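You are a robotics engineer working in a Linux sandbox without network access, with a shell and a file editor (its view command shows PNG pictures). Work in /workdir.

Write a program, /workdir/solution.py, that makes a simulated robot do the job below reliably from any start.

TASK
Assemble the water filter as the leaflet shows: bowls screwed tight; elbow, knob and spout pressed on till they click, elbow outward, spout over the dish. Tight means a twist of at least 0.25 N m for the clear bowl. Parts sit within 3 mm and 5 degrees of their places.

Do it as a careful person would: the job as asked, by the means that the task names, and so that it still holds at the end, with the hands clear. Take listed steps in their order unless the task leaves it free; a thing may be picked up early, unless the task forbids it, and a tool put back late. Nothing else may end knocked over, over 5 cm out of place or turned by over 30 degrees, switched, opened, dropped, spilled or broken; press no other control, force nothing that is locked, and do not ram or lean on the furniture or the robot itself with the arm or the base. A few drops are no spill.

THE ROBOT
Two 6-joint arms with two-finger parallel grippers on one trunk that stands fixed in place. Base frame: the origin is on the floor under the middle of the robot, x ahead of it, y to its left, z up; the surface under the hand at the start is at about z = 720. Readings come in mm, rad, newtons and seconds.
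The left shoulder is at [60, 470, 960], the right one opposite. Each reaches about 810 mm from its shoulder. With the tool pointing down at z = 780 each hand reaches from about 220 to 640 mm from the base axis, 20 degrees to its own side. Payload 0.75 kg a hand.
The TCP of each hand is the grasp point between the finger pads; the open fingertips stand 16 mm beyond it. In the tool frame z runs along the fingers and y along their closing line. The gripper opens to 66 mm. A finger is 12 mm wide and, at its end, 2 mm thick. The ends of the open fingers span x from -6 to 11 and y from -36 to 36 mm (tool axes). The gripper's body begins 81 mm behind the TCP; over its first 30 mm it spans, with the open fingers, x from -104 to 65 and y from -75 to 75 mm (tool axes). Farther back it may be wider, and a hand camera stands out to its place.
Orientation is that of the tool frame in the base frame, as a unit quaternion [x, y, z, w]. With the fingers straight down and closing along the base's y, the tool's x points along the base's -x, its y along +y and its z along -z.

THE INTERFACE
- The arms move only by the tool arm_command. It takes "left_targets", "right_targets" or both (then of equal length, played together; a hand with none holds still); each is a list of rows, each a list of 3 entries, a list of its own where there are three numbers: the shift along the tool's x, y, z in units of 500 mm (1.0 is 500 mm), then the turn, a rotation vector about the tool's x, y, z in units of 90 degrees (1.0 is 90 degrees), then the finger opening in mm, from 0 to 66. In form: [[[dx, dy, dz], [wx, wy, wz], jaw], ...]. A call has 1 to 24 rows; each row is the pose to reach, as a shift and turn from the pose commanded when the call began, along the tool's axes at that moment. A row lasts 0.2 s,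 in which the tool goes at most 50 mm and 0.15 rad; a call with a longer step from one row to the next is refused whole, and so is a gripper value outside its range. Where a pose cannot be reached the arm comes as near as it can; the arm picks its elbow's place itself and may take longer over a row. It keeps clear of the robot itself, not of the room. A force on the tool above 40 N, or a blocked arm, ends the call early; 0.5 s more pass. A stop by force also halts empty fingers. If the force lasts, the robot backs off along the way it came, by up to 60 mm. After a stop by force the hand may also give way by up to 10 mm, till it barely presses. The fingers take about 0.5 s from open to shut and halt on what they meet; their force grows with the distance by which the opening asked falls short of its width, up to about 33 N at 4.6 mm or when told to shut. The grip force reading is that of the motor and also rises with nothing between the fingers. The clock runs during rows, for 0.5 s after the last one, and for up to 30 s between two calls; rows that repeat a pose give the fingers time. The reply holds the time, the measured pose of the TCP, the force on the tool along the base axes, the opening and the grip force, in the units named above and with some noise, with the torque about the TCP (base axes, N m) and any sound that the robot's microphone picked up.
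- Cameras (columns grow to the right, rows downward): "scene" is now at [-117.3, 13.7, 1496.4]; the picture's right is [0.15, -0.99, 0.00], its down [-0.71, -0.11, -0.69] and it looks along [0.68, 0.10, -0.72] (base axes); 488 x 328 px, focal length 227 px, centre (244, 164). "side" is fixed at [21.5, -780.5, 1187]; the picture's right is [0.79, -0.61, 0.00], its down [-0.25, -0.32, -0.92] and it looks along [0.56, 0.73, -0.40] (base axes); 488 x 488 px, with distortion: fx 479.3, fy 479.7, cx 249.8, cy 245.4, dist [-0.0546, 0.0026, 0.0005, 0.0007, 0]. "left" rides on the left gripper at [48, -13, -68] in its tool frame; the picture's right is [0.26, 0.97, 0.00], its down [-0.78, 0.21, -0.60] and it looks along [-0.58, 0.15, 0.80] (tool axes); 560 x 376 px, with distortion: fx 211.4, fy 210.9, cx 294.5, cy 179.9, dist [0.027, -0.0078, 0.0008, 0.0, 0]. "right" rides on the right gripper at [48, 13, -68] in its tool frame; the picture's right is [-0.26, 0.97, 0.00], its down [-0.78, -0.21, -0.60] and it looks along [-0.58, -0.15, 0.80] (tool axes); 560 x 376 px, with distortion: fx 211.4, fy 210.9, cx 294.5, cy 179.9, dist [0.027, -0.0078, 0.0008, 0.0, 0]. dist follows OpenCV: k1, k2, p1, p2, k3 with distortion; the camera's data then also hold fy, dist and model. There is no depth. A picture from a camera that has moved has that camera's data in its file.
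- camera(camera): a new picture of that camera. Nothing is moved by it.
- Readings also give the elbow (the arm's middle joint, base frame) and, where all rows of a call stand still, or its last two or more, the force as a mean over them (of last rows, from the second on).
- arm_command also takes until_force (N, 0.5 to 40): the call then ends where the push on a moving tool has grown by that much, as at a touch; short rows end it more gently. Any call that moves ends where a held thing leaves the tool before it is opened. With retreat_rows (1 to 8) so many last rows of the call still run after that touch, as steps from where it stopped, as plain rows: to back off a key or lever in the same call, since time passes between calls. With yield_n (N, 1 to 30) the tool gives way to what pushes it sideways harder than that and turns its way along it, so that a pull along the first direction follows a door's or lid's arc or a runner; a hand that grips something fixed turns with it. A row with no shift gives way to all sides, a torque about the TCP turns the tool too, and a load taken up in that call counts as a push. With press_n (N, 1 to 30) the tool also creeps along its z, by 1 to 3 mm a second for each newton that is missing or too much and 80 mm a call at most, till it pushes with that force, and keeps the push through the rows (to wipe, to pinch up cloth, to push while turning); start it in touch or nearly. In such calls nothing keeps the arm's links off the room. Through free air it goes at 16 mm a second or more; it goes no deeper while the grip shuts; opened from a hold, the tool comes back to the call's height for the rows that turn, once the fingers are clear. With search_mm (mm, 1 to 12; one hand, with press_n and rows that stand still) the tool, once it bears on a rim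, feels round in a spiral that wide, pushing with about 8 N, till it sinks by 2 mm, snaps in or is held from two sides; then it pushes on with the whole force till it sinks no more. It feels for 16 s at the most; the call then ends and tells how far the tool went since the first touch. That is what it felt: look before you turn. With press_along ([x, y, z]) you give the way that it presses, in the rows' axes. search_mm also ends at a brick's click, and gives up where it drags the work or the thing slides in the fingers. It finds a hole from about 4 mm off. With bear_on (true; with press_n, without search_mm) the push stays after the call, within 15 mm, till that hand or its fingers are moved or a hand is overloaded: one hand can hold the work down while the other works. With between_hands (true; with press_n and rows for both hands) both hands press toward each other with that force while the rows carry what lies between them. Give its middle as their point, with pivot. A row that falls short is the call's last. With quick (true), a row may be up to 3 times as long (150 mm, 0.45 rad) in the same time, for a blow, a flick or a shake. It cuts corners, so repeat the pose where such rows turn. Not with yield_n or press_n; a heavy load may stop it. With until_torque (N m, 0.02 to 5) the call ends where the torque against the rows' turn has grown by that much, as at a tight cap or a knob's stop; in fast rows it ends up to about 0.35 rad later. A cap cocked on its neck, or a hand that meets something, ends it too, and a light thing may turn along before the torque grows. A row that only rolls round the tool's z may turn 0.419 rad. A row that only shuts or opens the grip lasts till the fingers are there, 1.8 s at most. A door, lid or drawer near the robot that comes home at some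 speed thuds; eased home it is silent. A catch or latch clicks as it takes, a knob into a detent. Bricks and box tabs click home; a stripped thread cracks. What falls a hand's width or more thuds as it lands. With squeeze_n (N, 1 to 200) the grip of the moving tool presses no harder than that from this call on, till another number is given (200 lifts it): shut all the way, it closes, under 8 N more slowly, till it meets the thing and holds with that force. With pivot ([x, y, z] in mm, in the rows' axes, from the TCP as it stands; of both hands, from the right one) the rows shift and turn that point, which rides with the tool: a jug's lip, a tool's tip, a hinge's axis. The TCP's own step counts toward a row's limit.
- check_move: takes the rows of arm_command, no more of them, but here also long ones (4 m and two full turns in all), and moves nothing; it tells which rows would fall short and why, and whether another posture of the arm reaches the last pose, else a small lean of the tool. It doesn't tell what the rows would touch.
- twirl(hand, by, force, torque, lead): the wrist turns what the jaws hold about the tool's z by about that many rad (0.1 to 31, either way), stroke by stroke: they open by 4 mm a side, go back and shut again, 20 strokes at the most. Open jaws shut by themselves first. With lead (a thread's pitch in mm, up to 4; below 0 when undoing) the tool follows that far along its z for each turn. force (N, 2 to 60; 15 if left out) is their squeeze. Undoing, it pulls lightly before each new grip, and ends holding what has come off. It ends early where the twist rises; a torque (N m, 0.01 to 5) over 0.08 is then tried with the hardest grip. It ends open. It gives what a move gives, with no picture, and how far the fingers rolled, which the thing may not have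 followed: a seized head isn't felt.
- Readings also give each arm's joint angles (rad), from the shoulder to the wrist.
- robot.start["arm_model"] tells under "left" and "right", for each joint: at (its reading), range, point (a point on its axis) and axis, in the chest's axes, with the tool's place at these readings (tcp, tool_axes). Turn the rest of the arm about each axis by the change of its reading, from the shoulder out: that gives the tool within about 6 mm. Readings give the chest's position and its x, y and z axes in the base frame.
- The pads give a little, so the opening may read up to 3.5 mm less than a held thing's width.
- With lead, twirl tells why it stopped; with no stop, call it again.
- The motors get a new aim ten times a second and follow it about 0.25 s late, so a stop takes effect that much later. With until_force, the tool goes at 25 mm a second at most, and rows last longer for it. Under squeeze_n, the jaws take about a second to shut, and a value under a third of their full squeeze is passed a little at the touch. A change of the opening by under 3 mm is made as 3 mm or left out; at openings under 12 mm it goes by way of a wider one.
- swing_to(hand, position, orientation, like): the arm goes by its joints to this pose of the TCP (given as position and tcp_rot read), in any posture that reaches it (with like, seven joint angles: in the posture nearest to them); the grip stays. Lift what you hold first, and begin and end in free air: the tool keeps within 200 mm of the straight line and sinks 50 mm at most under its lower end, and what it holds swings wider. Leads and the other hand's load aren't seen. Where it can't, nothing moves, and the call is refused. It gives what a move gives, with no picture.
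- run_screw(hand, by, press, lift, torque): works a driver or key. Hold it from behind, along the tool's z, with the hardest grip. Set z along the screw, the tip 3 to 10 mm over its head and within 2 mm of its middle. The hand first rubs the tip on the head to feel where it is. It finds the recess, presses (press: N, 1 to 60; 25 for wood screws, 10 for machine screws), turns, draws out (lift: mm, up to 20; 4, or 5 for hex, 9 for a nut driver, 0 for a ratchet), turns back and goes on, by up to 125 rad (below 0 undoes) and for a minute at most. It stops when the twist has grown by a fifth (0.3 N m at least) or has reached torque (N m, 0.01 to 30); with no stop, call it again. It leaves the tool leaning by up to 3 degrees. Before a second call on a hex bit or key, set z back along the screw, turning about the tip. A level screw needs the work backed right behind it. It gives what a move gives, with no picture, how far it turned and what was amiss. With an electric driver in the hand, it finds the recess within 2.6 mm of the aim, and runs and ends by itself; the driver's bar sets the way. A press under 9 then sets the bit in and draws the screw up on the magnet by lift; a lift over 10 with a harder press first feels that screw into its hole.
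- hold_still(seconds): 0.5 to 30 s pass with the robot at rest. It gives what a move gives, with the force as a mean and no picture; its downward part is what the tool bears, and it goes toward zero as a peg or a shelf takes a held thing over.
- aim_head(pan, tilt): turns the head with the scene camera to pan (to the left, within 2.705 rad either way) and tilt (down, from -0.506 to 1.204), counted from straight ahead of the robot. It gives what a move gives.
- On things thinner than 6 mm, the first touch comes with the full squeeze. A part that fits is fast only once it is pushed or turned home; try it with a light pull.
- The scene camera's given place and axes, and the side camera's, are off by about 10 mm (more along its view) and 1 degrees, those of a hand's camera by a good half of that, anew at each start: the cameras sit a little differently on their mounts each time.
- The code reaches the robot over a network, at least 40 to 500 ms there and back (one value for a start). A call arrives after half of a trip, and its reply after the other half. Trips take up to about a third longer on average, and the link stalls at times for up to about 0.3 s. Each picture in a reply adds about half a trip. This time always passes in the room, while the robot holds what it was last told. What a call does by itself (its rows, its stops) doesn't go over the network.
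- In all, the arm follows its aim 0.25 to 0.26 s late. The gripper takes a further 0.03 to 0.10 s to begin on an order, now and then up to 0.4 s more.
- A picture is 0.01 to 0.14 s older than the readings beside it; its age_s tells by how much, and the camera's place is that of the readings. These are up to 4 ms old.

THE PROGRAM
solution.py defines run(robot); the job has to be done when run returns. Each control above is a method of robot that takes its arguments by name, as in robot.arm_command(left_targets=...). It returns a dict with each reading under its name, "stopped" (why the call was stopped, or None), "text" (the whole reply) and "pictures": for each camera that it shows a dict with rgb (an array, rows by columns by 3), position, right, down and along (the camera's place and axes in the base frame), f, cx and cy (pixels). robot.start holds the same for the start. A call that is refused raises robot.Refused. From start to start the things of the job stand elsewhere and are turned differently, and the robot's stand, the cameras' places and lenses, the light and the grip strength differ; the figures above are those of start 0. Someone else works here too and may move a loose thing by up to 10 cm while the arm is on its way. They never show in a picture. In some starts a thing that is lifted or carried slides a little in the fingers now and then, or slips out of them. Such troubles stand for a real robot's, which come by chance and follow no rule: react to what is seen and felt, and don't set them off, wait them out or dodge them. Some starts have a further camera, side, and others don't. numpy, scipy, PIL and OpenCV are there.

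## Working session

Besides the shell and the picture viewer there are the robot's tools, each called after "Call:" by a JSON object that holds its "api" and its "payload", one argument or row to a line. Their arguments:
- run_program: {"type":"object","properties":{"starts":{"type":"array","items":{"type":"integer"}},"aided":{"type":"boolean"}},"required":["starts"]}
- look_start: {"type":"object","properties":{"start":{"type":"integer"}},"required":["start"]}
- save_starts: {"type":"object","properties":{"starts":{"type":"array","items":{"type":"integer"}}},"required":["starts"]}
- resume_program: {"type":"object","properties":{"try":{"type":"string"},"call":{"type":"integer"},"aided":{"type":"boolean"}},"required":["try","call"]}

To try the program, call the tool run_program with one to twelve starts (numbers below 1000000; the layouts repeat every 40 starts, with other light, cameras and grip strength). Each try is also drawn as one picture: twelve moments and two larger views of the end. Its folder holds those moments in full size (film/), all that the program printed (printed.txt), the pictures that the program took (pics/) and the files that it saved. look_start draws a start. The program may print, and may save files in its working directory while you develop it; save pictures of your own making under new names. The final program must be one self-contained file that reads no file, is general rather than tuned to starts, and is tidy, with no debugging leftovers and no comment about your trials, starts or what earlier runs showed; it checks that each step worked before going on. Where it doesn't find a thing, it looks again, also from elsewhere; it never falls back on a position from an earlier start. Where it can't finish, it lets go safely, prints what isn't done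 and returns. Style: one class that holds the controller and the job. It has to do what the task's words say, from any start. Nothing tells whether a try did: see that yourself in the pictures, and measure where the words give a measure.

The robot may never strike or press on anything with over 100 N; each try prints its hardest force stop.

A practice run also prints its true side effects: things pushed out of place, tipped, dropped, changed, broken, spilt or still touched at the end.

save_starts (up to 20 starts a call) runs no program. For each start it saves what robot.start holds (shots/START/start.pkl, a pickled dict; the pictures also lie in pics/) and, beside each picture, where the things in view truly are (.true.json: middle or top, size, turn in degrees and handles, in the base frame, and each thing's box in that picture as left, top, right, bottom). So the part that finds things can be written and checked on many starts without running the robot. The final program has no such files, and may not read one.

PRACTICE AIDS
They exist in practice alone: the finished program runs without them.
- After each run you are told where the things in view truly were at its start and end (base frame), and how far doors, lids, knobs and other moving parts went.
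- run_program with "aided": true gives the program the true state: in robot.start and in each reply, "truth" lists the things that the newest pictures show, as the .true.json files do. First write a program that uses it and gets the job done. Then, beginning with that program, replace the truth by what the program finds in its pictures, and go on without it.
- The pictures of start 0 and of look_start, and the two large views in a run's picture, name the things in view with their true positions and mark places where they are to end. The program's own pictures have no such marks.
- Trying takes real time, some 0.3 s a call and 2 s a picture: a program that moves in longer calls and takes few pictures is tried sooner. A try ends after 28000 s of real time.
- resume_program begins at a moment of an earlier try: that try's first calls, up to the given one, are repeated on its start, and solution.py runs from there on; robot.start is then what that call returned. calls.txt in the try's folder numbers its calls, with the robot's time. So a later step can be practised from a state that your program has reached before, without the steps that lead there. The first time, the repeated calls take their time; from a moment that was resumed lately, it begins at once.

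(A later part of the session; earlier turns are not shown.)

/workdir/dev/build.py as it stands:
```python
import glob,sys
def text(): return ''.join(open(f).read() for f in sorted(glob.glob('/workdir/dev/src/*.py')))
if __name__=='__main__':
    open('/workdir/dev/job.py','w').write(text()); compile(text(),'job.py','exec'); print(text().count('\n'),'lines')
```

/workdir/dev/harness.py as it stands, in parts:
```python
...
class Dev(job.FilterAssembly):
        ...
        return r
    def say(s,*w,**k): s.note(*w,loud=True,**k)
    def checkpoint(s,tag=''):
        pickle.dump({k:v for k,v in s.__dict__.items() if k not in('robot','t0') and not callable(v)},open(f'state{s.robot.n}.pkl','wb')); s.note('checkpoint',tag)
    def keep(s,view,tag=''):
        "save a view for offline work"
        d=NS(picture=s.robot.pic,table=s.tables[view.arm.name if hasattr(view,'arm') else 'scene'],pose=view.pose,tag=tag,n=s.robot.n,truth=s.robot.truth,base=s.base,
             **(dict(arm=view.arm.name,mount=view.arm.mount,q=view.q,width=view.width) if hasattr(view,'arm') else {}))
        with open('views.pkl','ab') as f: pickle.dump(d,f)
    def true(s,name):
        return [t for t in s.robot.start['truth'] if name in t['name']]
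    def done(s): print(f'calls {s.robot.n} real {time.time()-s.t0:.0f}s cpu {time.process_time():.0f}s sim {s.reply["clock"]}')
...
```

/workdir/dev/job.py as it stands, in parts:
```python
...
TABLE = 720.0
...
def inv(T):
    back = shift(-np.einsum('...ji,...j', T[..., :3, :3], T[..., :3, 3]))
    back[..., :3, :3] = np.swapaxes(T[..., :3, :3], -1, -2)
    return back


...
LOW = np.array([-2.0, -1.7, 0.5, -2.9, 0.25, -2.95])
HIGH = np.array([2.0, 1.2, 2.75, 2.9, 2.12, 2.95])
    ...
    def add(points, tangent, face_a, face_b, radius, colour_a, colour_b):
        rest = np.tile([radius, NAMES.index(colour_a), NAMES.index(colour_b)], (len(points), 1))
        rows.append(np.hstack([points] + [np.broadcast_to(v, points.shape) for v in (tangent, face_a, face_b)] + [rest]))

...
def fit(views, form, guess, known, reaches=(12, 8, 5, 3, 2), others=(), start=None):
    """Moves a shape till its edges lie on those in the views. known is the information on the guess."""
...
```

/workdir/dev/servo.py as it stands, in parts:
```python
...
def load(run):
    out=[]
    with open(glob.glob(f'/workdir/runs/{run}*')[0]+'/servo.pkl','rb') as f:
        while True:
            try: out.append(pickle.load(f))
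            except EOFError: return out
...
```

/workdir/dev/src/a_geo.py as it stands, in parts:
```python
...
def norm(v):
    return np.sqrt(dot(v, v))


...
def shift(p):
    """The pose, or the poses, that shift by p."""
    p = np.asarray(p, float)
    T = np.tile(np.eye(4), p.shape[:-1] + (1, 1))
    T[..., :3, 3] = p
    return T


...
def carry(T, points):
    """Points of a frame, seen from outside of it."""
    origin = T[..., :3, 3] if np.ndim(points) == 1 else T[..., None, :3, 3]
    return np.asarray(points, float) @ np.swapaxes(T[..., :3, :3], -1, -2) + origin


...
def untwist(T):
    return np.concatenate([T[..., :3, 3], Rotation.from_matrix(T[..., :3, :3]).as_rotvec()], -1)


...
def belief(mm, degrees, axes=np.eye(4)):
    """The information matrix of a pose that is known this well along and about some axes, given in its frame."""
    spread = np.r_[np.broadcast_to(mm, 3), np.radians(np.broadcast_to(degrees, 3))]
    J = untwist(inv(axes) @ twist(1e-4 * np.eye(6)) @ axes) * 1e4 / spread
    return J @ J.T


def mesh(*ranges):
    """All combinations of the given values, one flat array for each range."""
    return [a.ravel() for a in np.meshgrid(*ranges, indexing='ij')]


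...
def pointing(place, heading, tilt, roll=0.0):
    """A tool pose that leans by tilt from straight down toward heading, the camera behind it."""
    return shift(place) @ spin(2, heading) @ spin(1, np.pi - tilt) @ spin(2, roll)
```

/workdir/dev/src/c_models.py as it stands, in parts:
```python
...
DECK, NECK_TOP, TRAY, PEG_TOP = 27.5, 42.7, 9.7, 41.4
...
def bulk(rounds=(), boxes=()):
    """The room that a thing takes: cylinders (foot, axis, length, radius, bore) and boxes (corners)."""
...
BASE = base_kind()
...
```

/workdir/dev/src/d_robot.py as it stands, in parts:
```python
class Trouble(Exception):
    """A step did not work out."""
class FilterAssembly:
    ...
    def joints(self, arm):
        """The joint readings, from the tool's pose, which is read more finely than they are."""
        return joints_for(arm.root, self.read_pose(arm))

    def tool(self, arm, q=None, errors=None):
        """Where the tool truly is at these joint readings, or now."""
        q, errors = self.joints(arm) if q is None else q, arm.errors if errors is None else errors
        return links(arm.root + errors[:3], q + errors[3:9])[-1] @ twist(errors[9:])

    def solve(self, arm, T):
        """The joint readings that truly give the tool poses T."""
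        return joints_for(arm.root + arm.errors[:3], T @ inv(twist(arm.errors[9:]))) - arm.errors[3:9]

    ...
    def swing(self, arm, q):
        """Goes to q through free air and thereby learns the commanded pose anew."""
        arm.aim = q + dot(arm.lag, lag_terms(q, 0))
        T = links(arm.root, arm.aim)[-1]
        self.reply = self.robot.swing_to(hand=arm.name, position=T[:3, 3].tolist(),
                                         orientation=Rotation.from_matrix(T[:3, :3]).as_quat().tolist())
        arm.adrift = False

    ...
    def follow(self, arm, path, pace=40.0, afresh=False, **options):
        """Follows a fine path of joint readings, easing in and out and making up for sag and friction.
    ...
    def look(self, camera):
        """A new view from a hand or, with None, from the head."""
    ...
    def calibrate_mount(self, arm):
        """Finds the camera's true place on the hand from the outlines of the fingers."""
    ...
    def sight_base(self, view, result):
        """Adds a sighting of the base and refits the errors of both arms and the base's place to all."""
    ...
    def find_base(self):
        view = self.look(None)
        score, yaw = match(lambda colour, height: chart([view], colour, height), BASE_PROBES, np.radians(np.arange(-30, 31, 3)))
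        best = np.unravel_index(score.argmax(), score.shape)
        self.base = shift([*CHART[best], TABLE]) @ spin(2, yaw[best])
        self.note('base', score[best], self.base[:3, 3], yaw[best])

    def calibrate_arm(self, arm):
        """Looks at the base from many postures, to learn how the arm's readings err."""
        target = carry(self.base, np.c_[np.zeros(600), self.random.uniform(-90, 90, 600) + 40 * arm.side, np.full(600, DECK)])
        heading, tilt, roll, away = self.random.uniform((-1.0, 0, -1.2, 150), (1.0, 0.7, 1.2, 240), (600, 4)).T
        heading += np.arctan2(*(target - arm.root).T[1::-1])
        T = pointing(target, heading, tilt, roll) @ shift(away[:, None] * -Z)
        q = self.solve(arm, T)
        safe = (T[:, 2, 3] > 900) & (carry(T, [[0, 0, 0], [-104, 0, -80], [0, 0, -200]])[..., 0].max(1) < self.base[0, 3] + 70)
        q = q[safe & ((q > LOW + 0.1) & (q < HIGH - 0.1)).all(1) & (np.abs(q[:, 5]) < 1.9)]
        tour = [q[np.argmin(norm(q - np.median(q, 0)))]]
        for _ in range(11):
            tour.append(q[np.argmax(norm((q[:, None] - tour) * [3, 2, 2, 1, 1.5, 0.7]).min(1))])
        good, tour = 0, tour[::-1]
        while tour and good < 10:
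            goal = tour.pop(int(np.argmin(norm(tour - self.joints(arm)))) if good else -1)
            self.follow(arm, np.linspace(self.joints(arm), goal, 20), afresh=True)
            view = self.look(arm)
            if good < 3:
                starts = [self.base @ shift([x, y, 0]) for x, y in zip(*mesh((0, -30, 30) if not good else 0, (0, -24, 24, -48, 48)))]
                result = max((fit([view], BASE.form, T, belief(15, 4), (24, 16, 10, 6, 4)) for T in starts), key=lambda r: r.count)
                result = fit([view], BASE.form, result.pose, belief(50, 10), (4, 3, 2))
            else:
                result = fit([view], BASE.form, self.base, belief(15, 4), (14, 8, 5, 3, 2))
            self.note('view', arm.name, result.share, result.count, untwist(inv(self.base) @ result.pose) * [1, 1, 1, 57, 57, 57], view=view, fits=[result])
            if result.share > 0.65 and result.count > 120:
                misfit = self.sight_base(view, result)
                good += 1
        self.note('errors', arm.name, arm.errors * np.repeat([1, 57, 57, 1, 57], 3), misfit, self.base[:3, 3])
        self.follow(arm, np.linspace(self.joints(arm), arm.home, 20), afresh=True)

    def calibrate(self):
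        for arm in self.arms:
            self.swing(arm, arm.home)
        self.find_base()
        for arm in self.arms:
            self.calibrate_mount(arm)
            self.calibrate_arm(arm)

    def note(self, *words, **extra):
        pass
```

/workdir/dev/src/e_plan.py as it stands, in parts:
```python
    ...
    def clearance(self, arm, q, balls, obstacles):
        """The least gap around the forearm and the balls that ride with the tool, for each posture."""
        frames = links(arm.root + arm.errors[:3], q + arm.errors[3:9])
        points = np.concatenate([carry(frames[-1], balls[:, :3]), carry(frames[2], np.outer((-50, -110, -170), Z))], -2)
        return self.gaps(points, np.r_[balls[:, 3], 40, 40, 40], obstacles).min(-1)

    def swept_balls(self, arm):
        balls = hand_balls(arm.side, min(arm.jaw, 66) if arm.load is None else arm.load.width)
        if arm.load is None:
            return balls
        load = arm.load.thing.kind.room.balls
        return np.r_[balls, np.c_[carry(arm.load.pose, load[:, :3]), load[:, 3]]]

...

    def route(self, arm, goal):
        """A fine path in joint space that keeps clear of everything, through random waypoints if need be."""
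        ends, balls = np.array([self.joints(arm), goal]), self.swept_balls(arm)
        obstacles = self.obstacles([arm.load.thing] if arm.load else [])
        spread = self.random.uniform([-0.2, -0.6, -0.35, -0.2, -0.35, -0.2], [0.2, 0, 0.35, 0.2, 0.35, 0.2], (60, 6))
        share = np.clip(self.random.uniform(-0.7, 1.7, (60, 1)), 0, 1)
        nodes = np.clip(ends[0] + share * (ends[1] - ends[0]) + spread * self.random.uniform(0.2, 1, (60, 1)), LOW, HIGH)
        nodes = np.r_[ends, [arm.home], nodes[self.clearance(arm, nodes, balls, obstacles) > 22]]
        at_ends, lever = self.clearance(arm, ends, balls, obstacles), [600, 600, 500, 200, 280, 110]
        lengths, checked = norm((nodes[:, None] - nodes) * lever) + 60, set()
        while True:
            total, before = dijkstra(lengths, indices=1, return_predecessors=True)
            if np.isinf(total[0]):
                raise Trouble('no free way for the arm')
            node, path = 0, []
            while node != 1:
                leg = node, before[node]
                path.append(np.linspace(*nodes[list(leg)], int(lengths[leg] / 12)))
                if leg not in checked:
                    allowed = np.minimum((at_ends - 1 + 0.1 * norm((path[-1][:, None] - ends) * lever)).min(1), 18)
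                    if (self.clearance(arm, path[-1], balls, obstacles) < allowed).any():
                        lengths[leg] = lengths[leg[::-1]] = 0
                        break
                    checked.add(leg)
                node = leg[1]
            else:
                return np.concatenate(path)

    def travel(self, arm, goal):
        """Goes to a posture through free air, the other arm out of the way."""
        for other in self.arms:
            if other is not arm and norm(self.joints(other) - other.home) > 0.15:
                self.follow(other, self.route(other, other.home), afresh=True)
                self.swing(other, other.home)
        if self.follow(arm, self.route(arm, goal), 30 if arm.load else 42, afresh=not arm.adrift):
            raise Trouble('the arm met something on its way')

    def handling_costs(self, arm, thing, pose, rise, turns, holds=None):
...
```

```bash
cd /workdir/dev && python3 - <<'EOF'
p='src/d_robot.py'; s=open(p).read()
a=s.index('    def calibrate_arm'); b=s.index('    def note(')
s=s[:a]+'''    def calibrate_arm(self, arm):
        """Looks at the base from many postures, to learn how the arm's readings err."""
        target = carry(self.base, np.c_[np.zeros(900), self.random.uniform(-90, 90, 900) + 40 * arm.side, np.full(900, DECK)])
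        heading, tilt, roll, away = self.random.uniform((-1.0, 0, -1.2, 170), (1.0, 0.7, 1.2, 260), (900, 4)).T
        heading += np.arctan2(*(target - arm.root).T[1::-1])
        q = self.solve(arm, pointing(target, heading, tilt, roll) @ shift(away[:, None] * -Z))
        q = q[((q > LOW + 0.1) & (q < HIGH - 0.1)).all(1) & (np.abs(q[:, 5]) < 1.9)]
        q = q[self.clearance(arm, q, self.swept_balls(arm), self.obstacles()) > 20]
        tour = [q[np.argmin(norm(q - np.median(q, 0)))]]
        for _ in range(13):
            tour.append(q[np.argmax(norm((q[:, None] - tour) * [3, 2, 2, 1, 1.5, 0.7]).min(1))])
        good, tour = 0, tour[::-1]
        while tour and good < 10:
            self.travel(arm, tour.pop(int(np.argmin(norm(tour - self.joints(arm)))) if good else -1))
            view = self.look(arm)
            if good < 3:
                starts = [self.base @ shift([x, y, 0]) for x, y in zip(*mesh((0, -30, 30) if not good else 0, (0, -24, 24, -48, 48)))]
                result = max((fit([view], BASE.form, T, belief(15, 4), (24, 16, 10, 6, 4)) for T in starts), key=lambda r: r.count)
                result = fit([view], BASE.form, result.pose, belief(50, 10), (4, 3, 2))
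            else:
                result = fit([view], BASE.form, self.base, belief(15, 4), (14, 8, 5, 3, 2))
            self.note('view', arm.name, result.share, result.count, untwist(inv(self.base) @ result.pose) * [1, 1, 1, 57, 57, 57])
            if result.share > 0.65 and result.count > 120:
                misfit = self.sight_base(view, result)
                good += 1
        if good < 5:
            raise Trouble(f'the {arm.name} camera does not make out the base')
        self.note('errors', arm.name, arm.errors * np.repeat([1, 57, 57, 1, 57], 3), misfit, self.base[:3, 3])

    def overview(self, arm):
        """Views of this arm's half of the table from high above."""
        views, arm.jaw = [], 66.0
        for x, y, heading in ((400, 120, -0.5), (230, 170, -0.5), (200, 400, 0.1), (400, 300, 0.35), (460, 500, -0.35)):
            self.travel(arm, self.solve(arm, pointing([x, y * arm.side, 965], heading * arm.side, 0)))
            views.append(self.look(arm))
        return views

    def calibrate(self):
        for arm in self.arms:
            self.swing(arm, arm.home)
        self.find_base()
        self.fixtures = [(UNSEEN, self.base)]
        views = []
        for arm in self.arms:
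            self.calibrate_mount(arm)
            self.calibrate_arm(arm)
            views += self.overview(arm)
        for view in views:
            view.pose = self.tool(view.arm, view.q) @ view.arm.mount
        return views

'''+s[b:]
open(p,'w').write(s)
p='src/c_models.py'; s=open(p).read()
s=s.replace("BENCH = ","UNSEEN = bulk(boxes=[((-500, -900, 0), (500, 900, 170)), ((150, -300, 0), (500, 300, 275))])\nBENCH = ")
open(p,'w').write(s)
p='src/e_plan.py'; s=open(p).read()
a=s.index('    def route('); b=s.index('    def travel(')
s=s[:a]+'''    def route(self, arm, goal):
        """A fine path in joint space that keeps clear of everything, through random waypoints if need be.

        Away from its ends it stays above the loose parts, since any of them may have been moved.
        """
        ends, balls = np.array([self.joints(arm), goal]), self.swept_balls(arm)
        obstacles, lever = self.obstacles([arm.load.thing] if arm.load else []), [600, 600, 500, 200, 280, 110]

        def room(q):
            height = (carry(self.tool(arm, q), balls[:, :3])[..., 2] - balls[:, 3]).min(-1) - TABLE
            return np.c_[self.clearance(arm, q, balls, obstacles), height]

        spread = self.random.uniform([-0.2, -0.6, -0.35, -0.2, -0.35, -0.2], [0.2, 0, 0.35, 0.2, 0.35, 0.2], (80, 6))
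        share = np.clip(self.random.uniform(-0.7, 1.7, (80, 1)), 0, 1)
        nodes = ends[0] + share * (ends[1] - ends[0]) + spread * self.random.uniform(0.2, 1, (80, 1))
        raised = (ends + np.arange(0.08, 0.5, 0.08)[:, None, None] * [0, -1, 0, 0, 0.5, 0]).reshape(-1, 6)
        nodes = np.clip(np.r_[raised, nodes], LOW, HIGH)
        nodes, at_ends = np.r_[ends, [arm.home], nodes[(room(nodes) > [20, 115]).all(1)]], room(ends) - [1, 8]
        lengths, checked = norm((nodes[:, None] - nodes) * lever) + 60, set()
        for _ in range(400):
            total, before = dijkstra(lengths, indices=1, return_predecessors=True)
            node, path = 0, []
            while node != 1 and np.isfinite(total[0]):
                leg = node, before[node]
                path.append(np.linspace(*nodes[list(leg)], int(lengths[leg] / 12)))
                if leg not in checked:
                    away = norm((path[-1][:, None] - ends) * lever)[..., None]
                    if (room(path[-1]) < np.minimum((at_ends + away * [0.1, 0.45]).min(1), [18, 110])).any():
                        lengths[leg] = lengths[leg[::-1]] = 0
                        break
                    checked.add(leg)
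                node = leg[1]
            if node == 1:
                return np.concatenate(path)
        raise Trouble('there is no free way for the arm')

'''+s[b:]
s=s.replace("""                self.follow(other, self.route(other, other.home), afresh=True)
""","""                self.follow(other, self.route(other, other.home), afresh=not other.adrift)
""")
open(p,'w').write(s)
p='harness.py'; s=open(p).read()
s=s.replace("    def say(s,","""    def look(s,c):
        v=super().look(c); v.raw=s.robot.pic; v.truth=s.robot.truth; return v
    def say(s,""").replace("picture=s.robot.pic,","picture=view.raw,").replace("truth=s.robot.truth,base","truth=view.truth,base")
open(p,'w').write(s)
EOF
python3 build.py; cd ..; cat > solution.py <<'EOF'
import sys; sys.path.insert(0,'/workdir/dev')
from harness import *
def run(robot):
    J=Dev(robot); V=J.calibrate()
    for v in V: J.keep(v,'survey')
    J.checkpoint('calibrated'); J.say(J.base[:2,3]-J.true('base')[0]['centre'][:2]); J.done()
EOF
```

```text
1056 lines
```

Call:
{"api": "run_program", "payload": {
  "starts": [0,3,5,8,14,19],
  "aided": true
}}

```text
start 0: the program ran to its end; ended at 100 s after 77 calls; force stops 0; side effects: none; picture: runs/023_start0/film.png
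truly, at the start (base frame, mm): red seal ring middle [413.0, 131.0, 734.0], turned -87.0 degrees; sediment candle middle [644.0, 362.0, 767.0], turned -2.0 degrees; red seal ring middle [415.0, 55.0, 734.0], turned -94.0 degrees; carbon candle middle [491.0, 352.0, 767.0], turned 129.0 degrees; red seal ring middle [414.0, -56.0, 734.0], turned -86.0 degrees; ceramic candle middle [382.0, 397.0, 767.0], turned -106.0 degrees; drip dish middle [544.0, -294.0, 732.0], turned -94.0 degrees; drip grid middle [418.0, -246.0, 727.0], turned -118.0 degrees; clear bowl middle [391.0, 258.0, 748.0], turned -57.0 degrees; clear bowl middle [658.0, 455.0, 748.0], turned 155.0 degrees; clear bowl middle [637.0, 153.0, 748.0], turned 56.0 degrees; blue inlet elbow middle [455.0, -432.0, 729.0], turned -60.0 degrees; green knob middle [557.0, -381.0, 730.0], turned 80.0 degrees; chrome spout middle [689.0, -293.0, 730.0], turned -14.0 degrees; filter base middle [525.0, 2.0, 746.0], turned -90.0 degrees
truly, at the end (base frame, mm): red seal ring middle [413.0, 131.0, 734.0], turned -87.0 degrees; sediment candle middle [644.0, 362.0, 767.0], turned -2.0 degrees; red seal ring middle [415.0, 55.0, 734.0], turned -94.0 degrees; carbon candle middle [491.0, 352.0, 767.0], turned 129.0 degrees; red seal ring middle [414.0, -56.0, 734.0], turned -86.0 degrees; ceramic candle middle [382.0, 397.0, 767.0], turned -106.0 degrees; drip dish middle [544.0, -294.0, 732.0], turned -94.0 degrees; drip grid middle [418.0, -246.0, 727.0], turned -118.0 degrees; clear bowl middle [391.0, 258.0, 748.0], turned -57.0 degrees; clear bowl middle [658.0, 455.0, 748.0], turned 155.0 degrees; clear bowl middle [637.0, 153.0, 748.0], turned 56.0 degrees; blue inlet elbow middle [455.0, -432.0, 729.0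], turned -60.0 degrees; green knob middle [557.0, -381.0, 730.0], turned 80.0 degrees; chrome spout middle [689.0, -293.0, 730.0], turned -14.0 degrees
#77 [-5.3 -1.17]
calls 77 real 94s cpu 3s sim 100.2

start 3: the program ran to its end; ended at 108 s after 77 calls; force stops 0; side effects: none; picture: runs/023_start3/film.png
truly, at the start (base frame, mm): red seal ring middle [311.0, 67.0, 734.0], turned -86.0 degrees; sediment candle middle [510.0, 224.0, 767.0], turned 76.0 degrees; red seal ring middle [314.0, -22.0, 734.0], turned -86.0 degrees; carbon candle middle [658.0, 298.0, 767.0], turned -70.0 degrees; red seal ring middle [314.0, -97.0, 734.0], turned -90.0 degrees; ceramic candle middle [436.0, 317.0, 767.0], turned 164.0 degrees; drip dish middle [448.0, -345.0, 732.0], turned 10.0 degrees; drip grid middle [268.0, -188.0, 727.0], turned 20.0 degrees; clear bowl middle [337.0, 311.0, 748.0], turned -155.0 degrees; clear bowl middle [320.0, 190.0, 748.0], turned 145.0 degrees; clear bowl middle [332.0, 416.0, 748.0], turned -162.0 degrees; blue inlet elbow middle [332.0, -290.0, 729.0], turned 2.0 degrees; green knob middle [512.0, -23.0, 730.0], turned 93.0 degrees; chrome spout middle [515.0, -412.0, 738.0], turned 163.0 degrees; filter base middle [425.0, -48.0, 746.0], turned -90.0 degrees; leaflet middle [657.0, 16.0, 853.0], turned -87.0 degrees
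truly, at the end (base frame, mm): red seal ring middle [311.0, 67.0, 734.0], turned -86.0 degrees; sediment candle middle [510.0, 224.0, 767.0], turned 76.0 degrees; red seal ring middle [314.0, -22.0, 734.0], turned -86.0 degrees; carbon candle middle [658.0, 298.0, 767.0], turned -70.0 degrees; red seal ring middle [314.0, -97.0, 734.0], turned -90.0 degrees; ceramic candle middle [436.0, 317.0, 767.0], turned 164.0 degrees; drip dish middle [448.0, -345.0, 732.0], turned 10.0 degrees; drip grid middle [268.0, -188.0, 727.0], turned 20.0 degrees; clear bowl middle [337.0, 311.0, 748.0], turned -155.0 degrees; clear bowl middle [320.0, 190.0, 748.0], turned 145.0 degrees; clear bowl middle [332.0, 416.0, 748.0], turned -162.0 degrees; blue inlet elbow middle [332.0, -290.0, 729.0], turned 2.0 degrees; green knob middle [512.0, -23.0, 730.0], turned 93.0 degrees; chrome spout middle [515.0, -412.0, 738.0], turned 163.0 degrees
#77 [-1.43 -4.3]
calls 77 real 98s cpu 4s sim 107.5

start 5: the program ran to its end; ended at 99 s after 77 calls; force stops 0; side effects: none; picture: runs/023_start5/film.png
truly, at the start (base frame, mm): red seal ring middle [361.0, 30.0, 734.0], turned -86.0 degrees; sediment candle middle [438.0, 205.0, 767.0], turned -100.0 degrees; red seal ring middle [363.0, -73.0, 734.0], turned -89.0 degrees; carbon candle middle [362.0, 139.0, 767.0], turned -151.0 degrees; red seal ring middle [364.0, -147.0, 734.0], turned -90.0 degrees; ceramic candle middle [595.0, 49.0, 767.0], turned 18.0 degrees; drip dish middle [477.0, -377.0, 732.0], turned 78.0 degrees; drip grid middle [741.0, -325.0, 727.0], turned 128.0 degrees; clear bowl middle [584.0, 360.0, 748.0], turned 68.0 degrees; clear bowl middle [425.0, 424.0, 748.0], turned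 160.0 degrees; clear bowl middle [560.0, 186.0, 748.0], turned -10.0 degrees; blue inlet elbow middle [576.0, -111.0, 729.0], turned 129.0 degrees; green knob middle [334.0, -237.0, 730.0], turned 47.0 degrees; chrome spout middle [412.0, -494.0, 730.0], turned -78.0 degrees; filter base middle [475.0, -98.0, 746.0], turned -90.0 degrees
truly, at the end (base frame, mm): red seal ring middle [361.0, 30.0, 734.0], turned -86.0 degrees; sediment candle middle [438.0, 205.0, 767.0], turned -100.0 degrees; red seal ring middle [363.0, -73.0, 734.0], turned -89.0 degrees; carbon candle middle [362.0, 139.0, 767.0], turned -151.0 degrees; red seal ring middle [364.0, -147.0, 734.0], turned -90.0 degrees; ceramic candle middle [595.0, 49.0, 767.0], turned 18.0 degrees; drip dish middle [477.0, -377.0, 732.0], turned 78.0 degrees; drip grid middle [741.0, -325.0, 727.0], turned 128.0 degrees; clear bowl middle [584.0, 360.0, 748.0], turned 68.0 degrees; clear bowl middle [425.0, 424.0, 748.0], turned 160.0 degrees; clear bowl middle [560.0, 186.0, 748.0], turned -10.0 degrees; blue inlet elbow middle [576.0, -111.0, 729.0], turned 129.0 degrees; green knob middle [334.0, -237.0, 730.0], turned 47.0 degrees; chrome spout middle [412.0, -494.0, 730.0], turned -78.0 degrees
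#77 [-1.23 -2.84]
calls 77 real 93s cpu 3s sim 98.6

start 8: the program ran to its end; ended at 112 s after 77 calls; force stops 0; side effects: none; picture: runs/023_start8/film.png
truly, at the start (base frame, mm): red seal ring middle [414.0, 86.0, 734.0], turned -89.0 degrees; sediment candle middle [678.0, 347.0, 767.0], turned 137.0 degrees; red seal ring middle [415.0, -20.0, 734.0], turned -95.0 degrees; carbon candle middle [389.0, 338.0, 767.0], turned -148.0 degrees; red seal ring middle [414.0, -97.0, 734.0], turned -90.0 degrees; ceramic candle middle [632.0, 240.0, 767.0], turned -27.0 degrees; drip dish middle [415.0, -253.0, 732.0], turned 170.0 degrees; drip grid middle [409.0, -424.0, 727.0], turned -177.0 degrees; clear bowl middle [586.0, 363.0, 748.0], turned 85.0 degrees; clear bowl middle [457.0, 434.0, 748.0], turned 30.0 degrees; clear bowl middle [453.0, 241.0, 748.0], turned -154.0 degrees; blue inlet elbow middle [518.0, -360.0, 729.0], turned -72.0 degrees; green knob middle [560.0, -429.0, 730.0], turned -121.0 degrees; chrome spout middle [654.0, -413.0, 735.0], turned 166.0 degrees; filter base middle [525.0, -48.0, 746.0], turned -90.0 degrees
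truly, at the end (base frame, mm): red seal ring middle [414.0, 86.0, 734.0], turned -89.0 degrees; sediment candle middle [678.0, 347.0, 767.0], turned 137.0 degrees; red seal ring middle [415.0, -20.0, 734.0], turned -95.0 degrees; carbon candle middle [389.0, 338.0, 767.0], turned -148.0 degrees; red seal ring middle [414.0, -97.0, 734.0], turned -90.0 degrees; ceramic candle middle [632.0, 240.0, 767.0], turned -27.0 degrees; drip dish middle [415.0, -253.0, 732.0], turned 170.0 degrees; drip grid middle [409.0, -424.0, 727.0], turned -177.0 degrees; clear bowl middle [586.0, 363.0, 748.0], turned 85.0 degrees; clear bowl middle [457.0, 434.0, 748.0], turned 30.0 degrees; clear bowl middle [453.0, 241.0, 748.0], turned -154.0 degrees; blue inlet elbow middle [518.0, -360.0, 729.0], turned -72.0 degrees; green knob middle [560.0, -429.0, 730.0], turned -121.0 degrees; chrome spout middle [654.0, -413.0, 735.0], turned 166.0 degrees
#77 [-0.87 2.12]
calls 77 real 99s cpu 3s sim 111.2

start 14: the program ran to its end; ended at 114 s after 77 calls; force stops 0; side effects: none; picture: runs/023_start14/film.png
truly, at the start (base frame, mm): red seal ring middle [314.0, 127.0, 734.0], turned -90.0 degrees; sediment candle middle [677.0, 259.0, 767.0], turned 35.0 degrees; red seal ring middle [314.0, 40.0, 734.0], turned -90.0 degrees; carbon candle middle [402.0, 321.0, 767.0], turned -92.0 degrees; red seal ring middle [314.0, -47.0, 734.0], turned -90.0 degrees; ceramic candle middle [567.0, 396.0, 767.0], turned 2.0 degrees; drip dish middle [567.0, -448.0, 732.0], turned 151.0 degrees; drip grid middle [309.0, -235.0, 727.0], turned -93.0 degrees; clear bowl middle [350.0, 424.0, 748.0], turned 37.0 degrees; clear bowl middle [300.0, 230.0, 748.0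], turned 132.0 degrees; clear bowl middle [542.0, 182.0, 748.0], turned 76.0 degrees; blue inlet elbow middle [274.0, -314.0, 729.0], turned 177.0 degrees; green knob middle [289.0, -132.0, 730.0], turned -147.0 degrees; chrome spout middle [338.0, -371.0, 730.0], turned 85.0 degrees; filter base middle [425.0, 2.0, 746.0], turned -90.0 degrees; leaflet middle [701.0, -35.0, 853.0], turned -90.0 degrees
truly, at the end (base frame, mm): red seal ring middle [314.0, 127.0, 734.0], turned -90.0 degrees; sediment candle middle [677.0, 259.0, 767.0], turned 35.0 degrees; red seal ring middle [314.0, 40.0, 734.0], turned -90.0 degrees; carbon candle middle [402.0, 321.0, 767.0], turned -92.0 degrees; red seal ring middle [314.0, -47.0, 734.0], turned -90.0 degrees; ceramic candle middle [567.0, 396.0, 767.0], turned 2.0 degrees; drip dish middle [567.0, -448.0, 732.0], turned 151.0 degrees; drip grid middle [309.0, -235.0, 727.0], turned -93.0 degrees; clear bowl middle [350.0, 424.0, 748.0], turned 37.0 degrees; clear bowl middle [300.0, 230.0, 748.0], turned 132.0 degrees; clear bowl middle [542.0, 182.0, 748.0], turned 76.0 degrees; blue inlet elbow middle [274.0, -314.0, 729.0], turned 177.0 degrees; green knob middle [289.0, -132.0, 730.0], turned -147.0 degrees; chrome spout middle [338.0, -371.0, 730.0], turned 85.0 degrees
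#77 [-4.9 -3.0]
calls 77 real 102s cpu 4s sim 114.0

start 19: the program ran to its end; ended at 106 s after 78 calls; force stops 0; side effects: none; picture: runs/023_start19/film.png
truly, at the start (base frame, mm): red seal ring middle [267.0, 170.0, 734.0], turned -90.0 degrees; sediment candle middle [550.0, 463.0, 767.0], turned -118.0 degrees; red seal ring middle [264.0, 86.0, 734.0], turned -93.0 degrees; carbon candle middle [400.0, 476.0, 767.0], turned 145.0 degrees; red seal ring middle [264.0, 3.0, 734.0], turned -90.0 degrees; ceramic candle middle [316.0, 445.0, 767.0], turned 94.0 degrees; drip dish middle [282.0, -368.0, 732.0], turned 24.0 degrees; drip grid middle [572.0, -274.0, 727.0], turned 63.0 degrees; clear bowl middle [382.0, 365.0, 769.0], turned -63.0 degrees; clear bowl middle [260.0, 271.0, 748.0], turned -175.0 degrees; clear bowl middle [209.0, 418.0, 748.0], turned 88.0 degrees; blue inlet elbow middle [241.0, -284.0, 729.0], turned 155.0 degrees; green knob middle [391.0, -237.0, 730.0], turned -162.0 degrees; chrome spout middle [468.0, -376.0, 730.0], turned -114.0 degrees; filter base middle [375.0, 52.0, 746.0], turned -90.0 degrees; leaflet middle [585.0, 176.0, 853.0], turned -77.0 degrees
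truly, at the end (base frame, mm): red seal ring middle [267.0, 170.0, 734.0], turned -90.0 degrees; sediment candle middle [550.0, 463.0, 767.0], turned -118.0 degrees; red seal ring middle [264.0, 86.0, 734.0], turned -93.0 degrees; carbon candle middle [400.0, 476.0, 767.0], turned 145.0 degrees; red seal ring middle [264.0, 3.0, 734.0], turned -90.0 degrees; ceramic candle middle [316.0, 445.0, 767.0], turned 94.0 degrees; drip dish middle [282.0, -368.0, 732.0], turned 24.0 degrees; drip grid middle [572.0, -274.0, 727.0], turned 63.0 degrees; clear bowl middle [382.0, 365.0, 769.0], turned -63.0 degrees; clear bowl middle [260.0, 271.0, 748.0], turned -175.0 degrees; clear bowl middle [209.0, 418.0, 748.0], turned 88.0 degrees; blue inlet elbow middle [241.0, -284.0, 729.0], turned 155.0 degrees; green knob middle [391.0, -237.0, 730.0], turned -162.0 degrees; chrome spout middle [468.0, -376.0, 730.0], turned -114.0 degrees
#78 [1.82 3.3]
calls 78 real 103s cpu 4s sim 105.6
```

```bash
cd /workdir; ls; ls dev dev/src runs | head -100; wc -l dev/src/*.py
```

```text
dev
pics
runs
shots
solution.py
start0
tmp
dev:
__pycache__
ba.py
build.py
calib_base.py
calib_finger.py
calib_kin.py
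harness.py
idshow.py
job.py
kin.py
lagfit.py
lib.py
models.py
ov.py
pics.py
servo.py
sheet.py
show.py
src
vis.py

dev/src:
a_geo.py
b_vis.py
c_models.py
d_robot.py
e_plan.py
f_handle.py

runs:
003_start1
004_start0
005_start2
006_start13
006_start22
006_start6
007_start6
008_start13
008_start22
008_start6
009_start12
009_start2
009_start25
009_start7
010_start12
011_start25
011_start7
012_start12
013_start12
014_start12
015_start12
016_start12
017_start12
018_start12
019_start12
020_start12
021_start12
022_start12
023_start0
023_start14
023_start19
023_start3
023_start5
023_start8
  147 dev/src/a_geo.py
  261 dev/src/b_vis.py
  148 dev/src/c_models.py
  282 dev/src/d_robot.py
  132 dev/src/e_plan.py
   86 dev/src/f_handle.py
 1056 total
```

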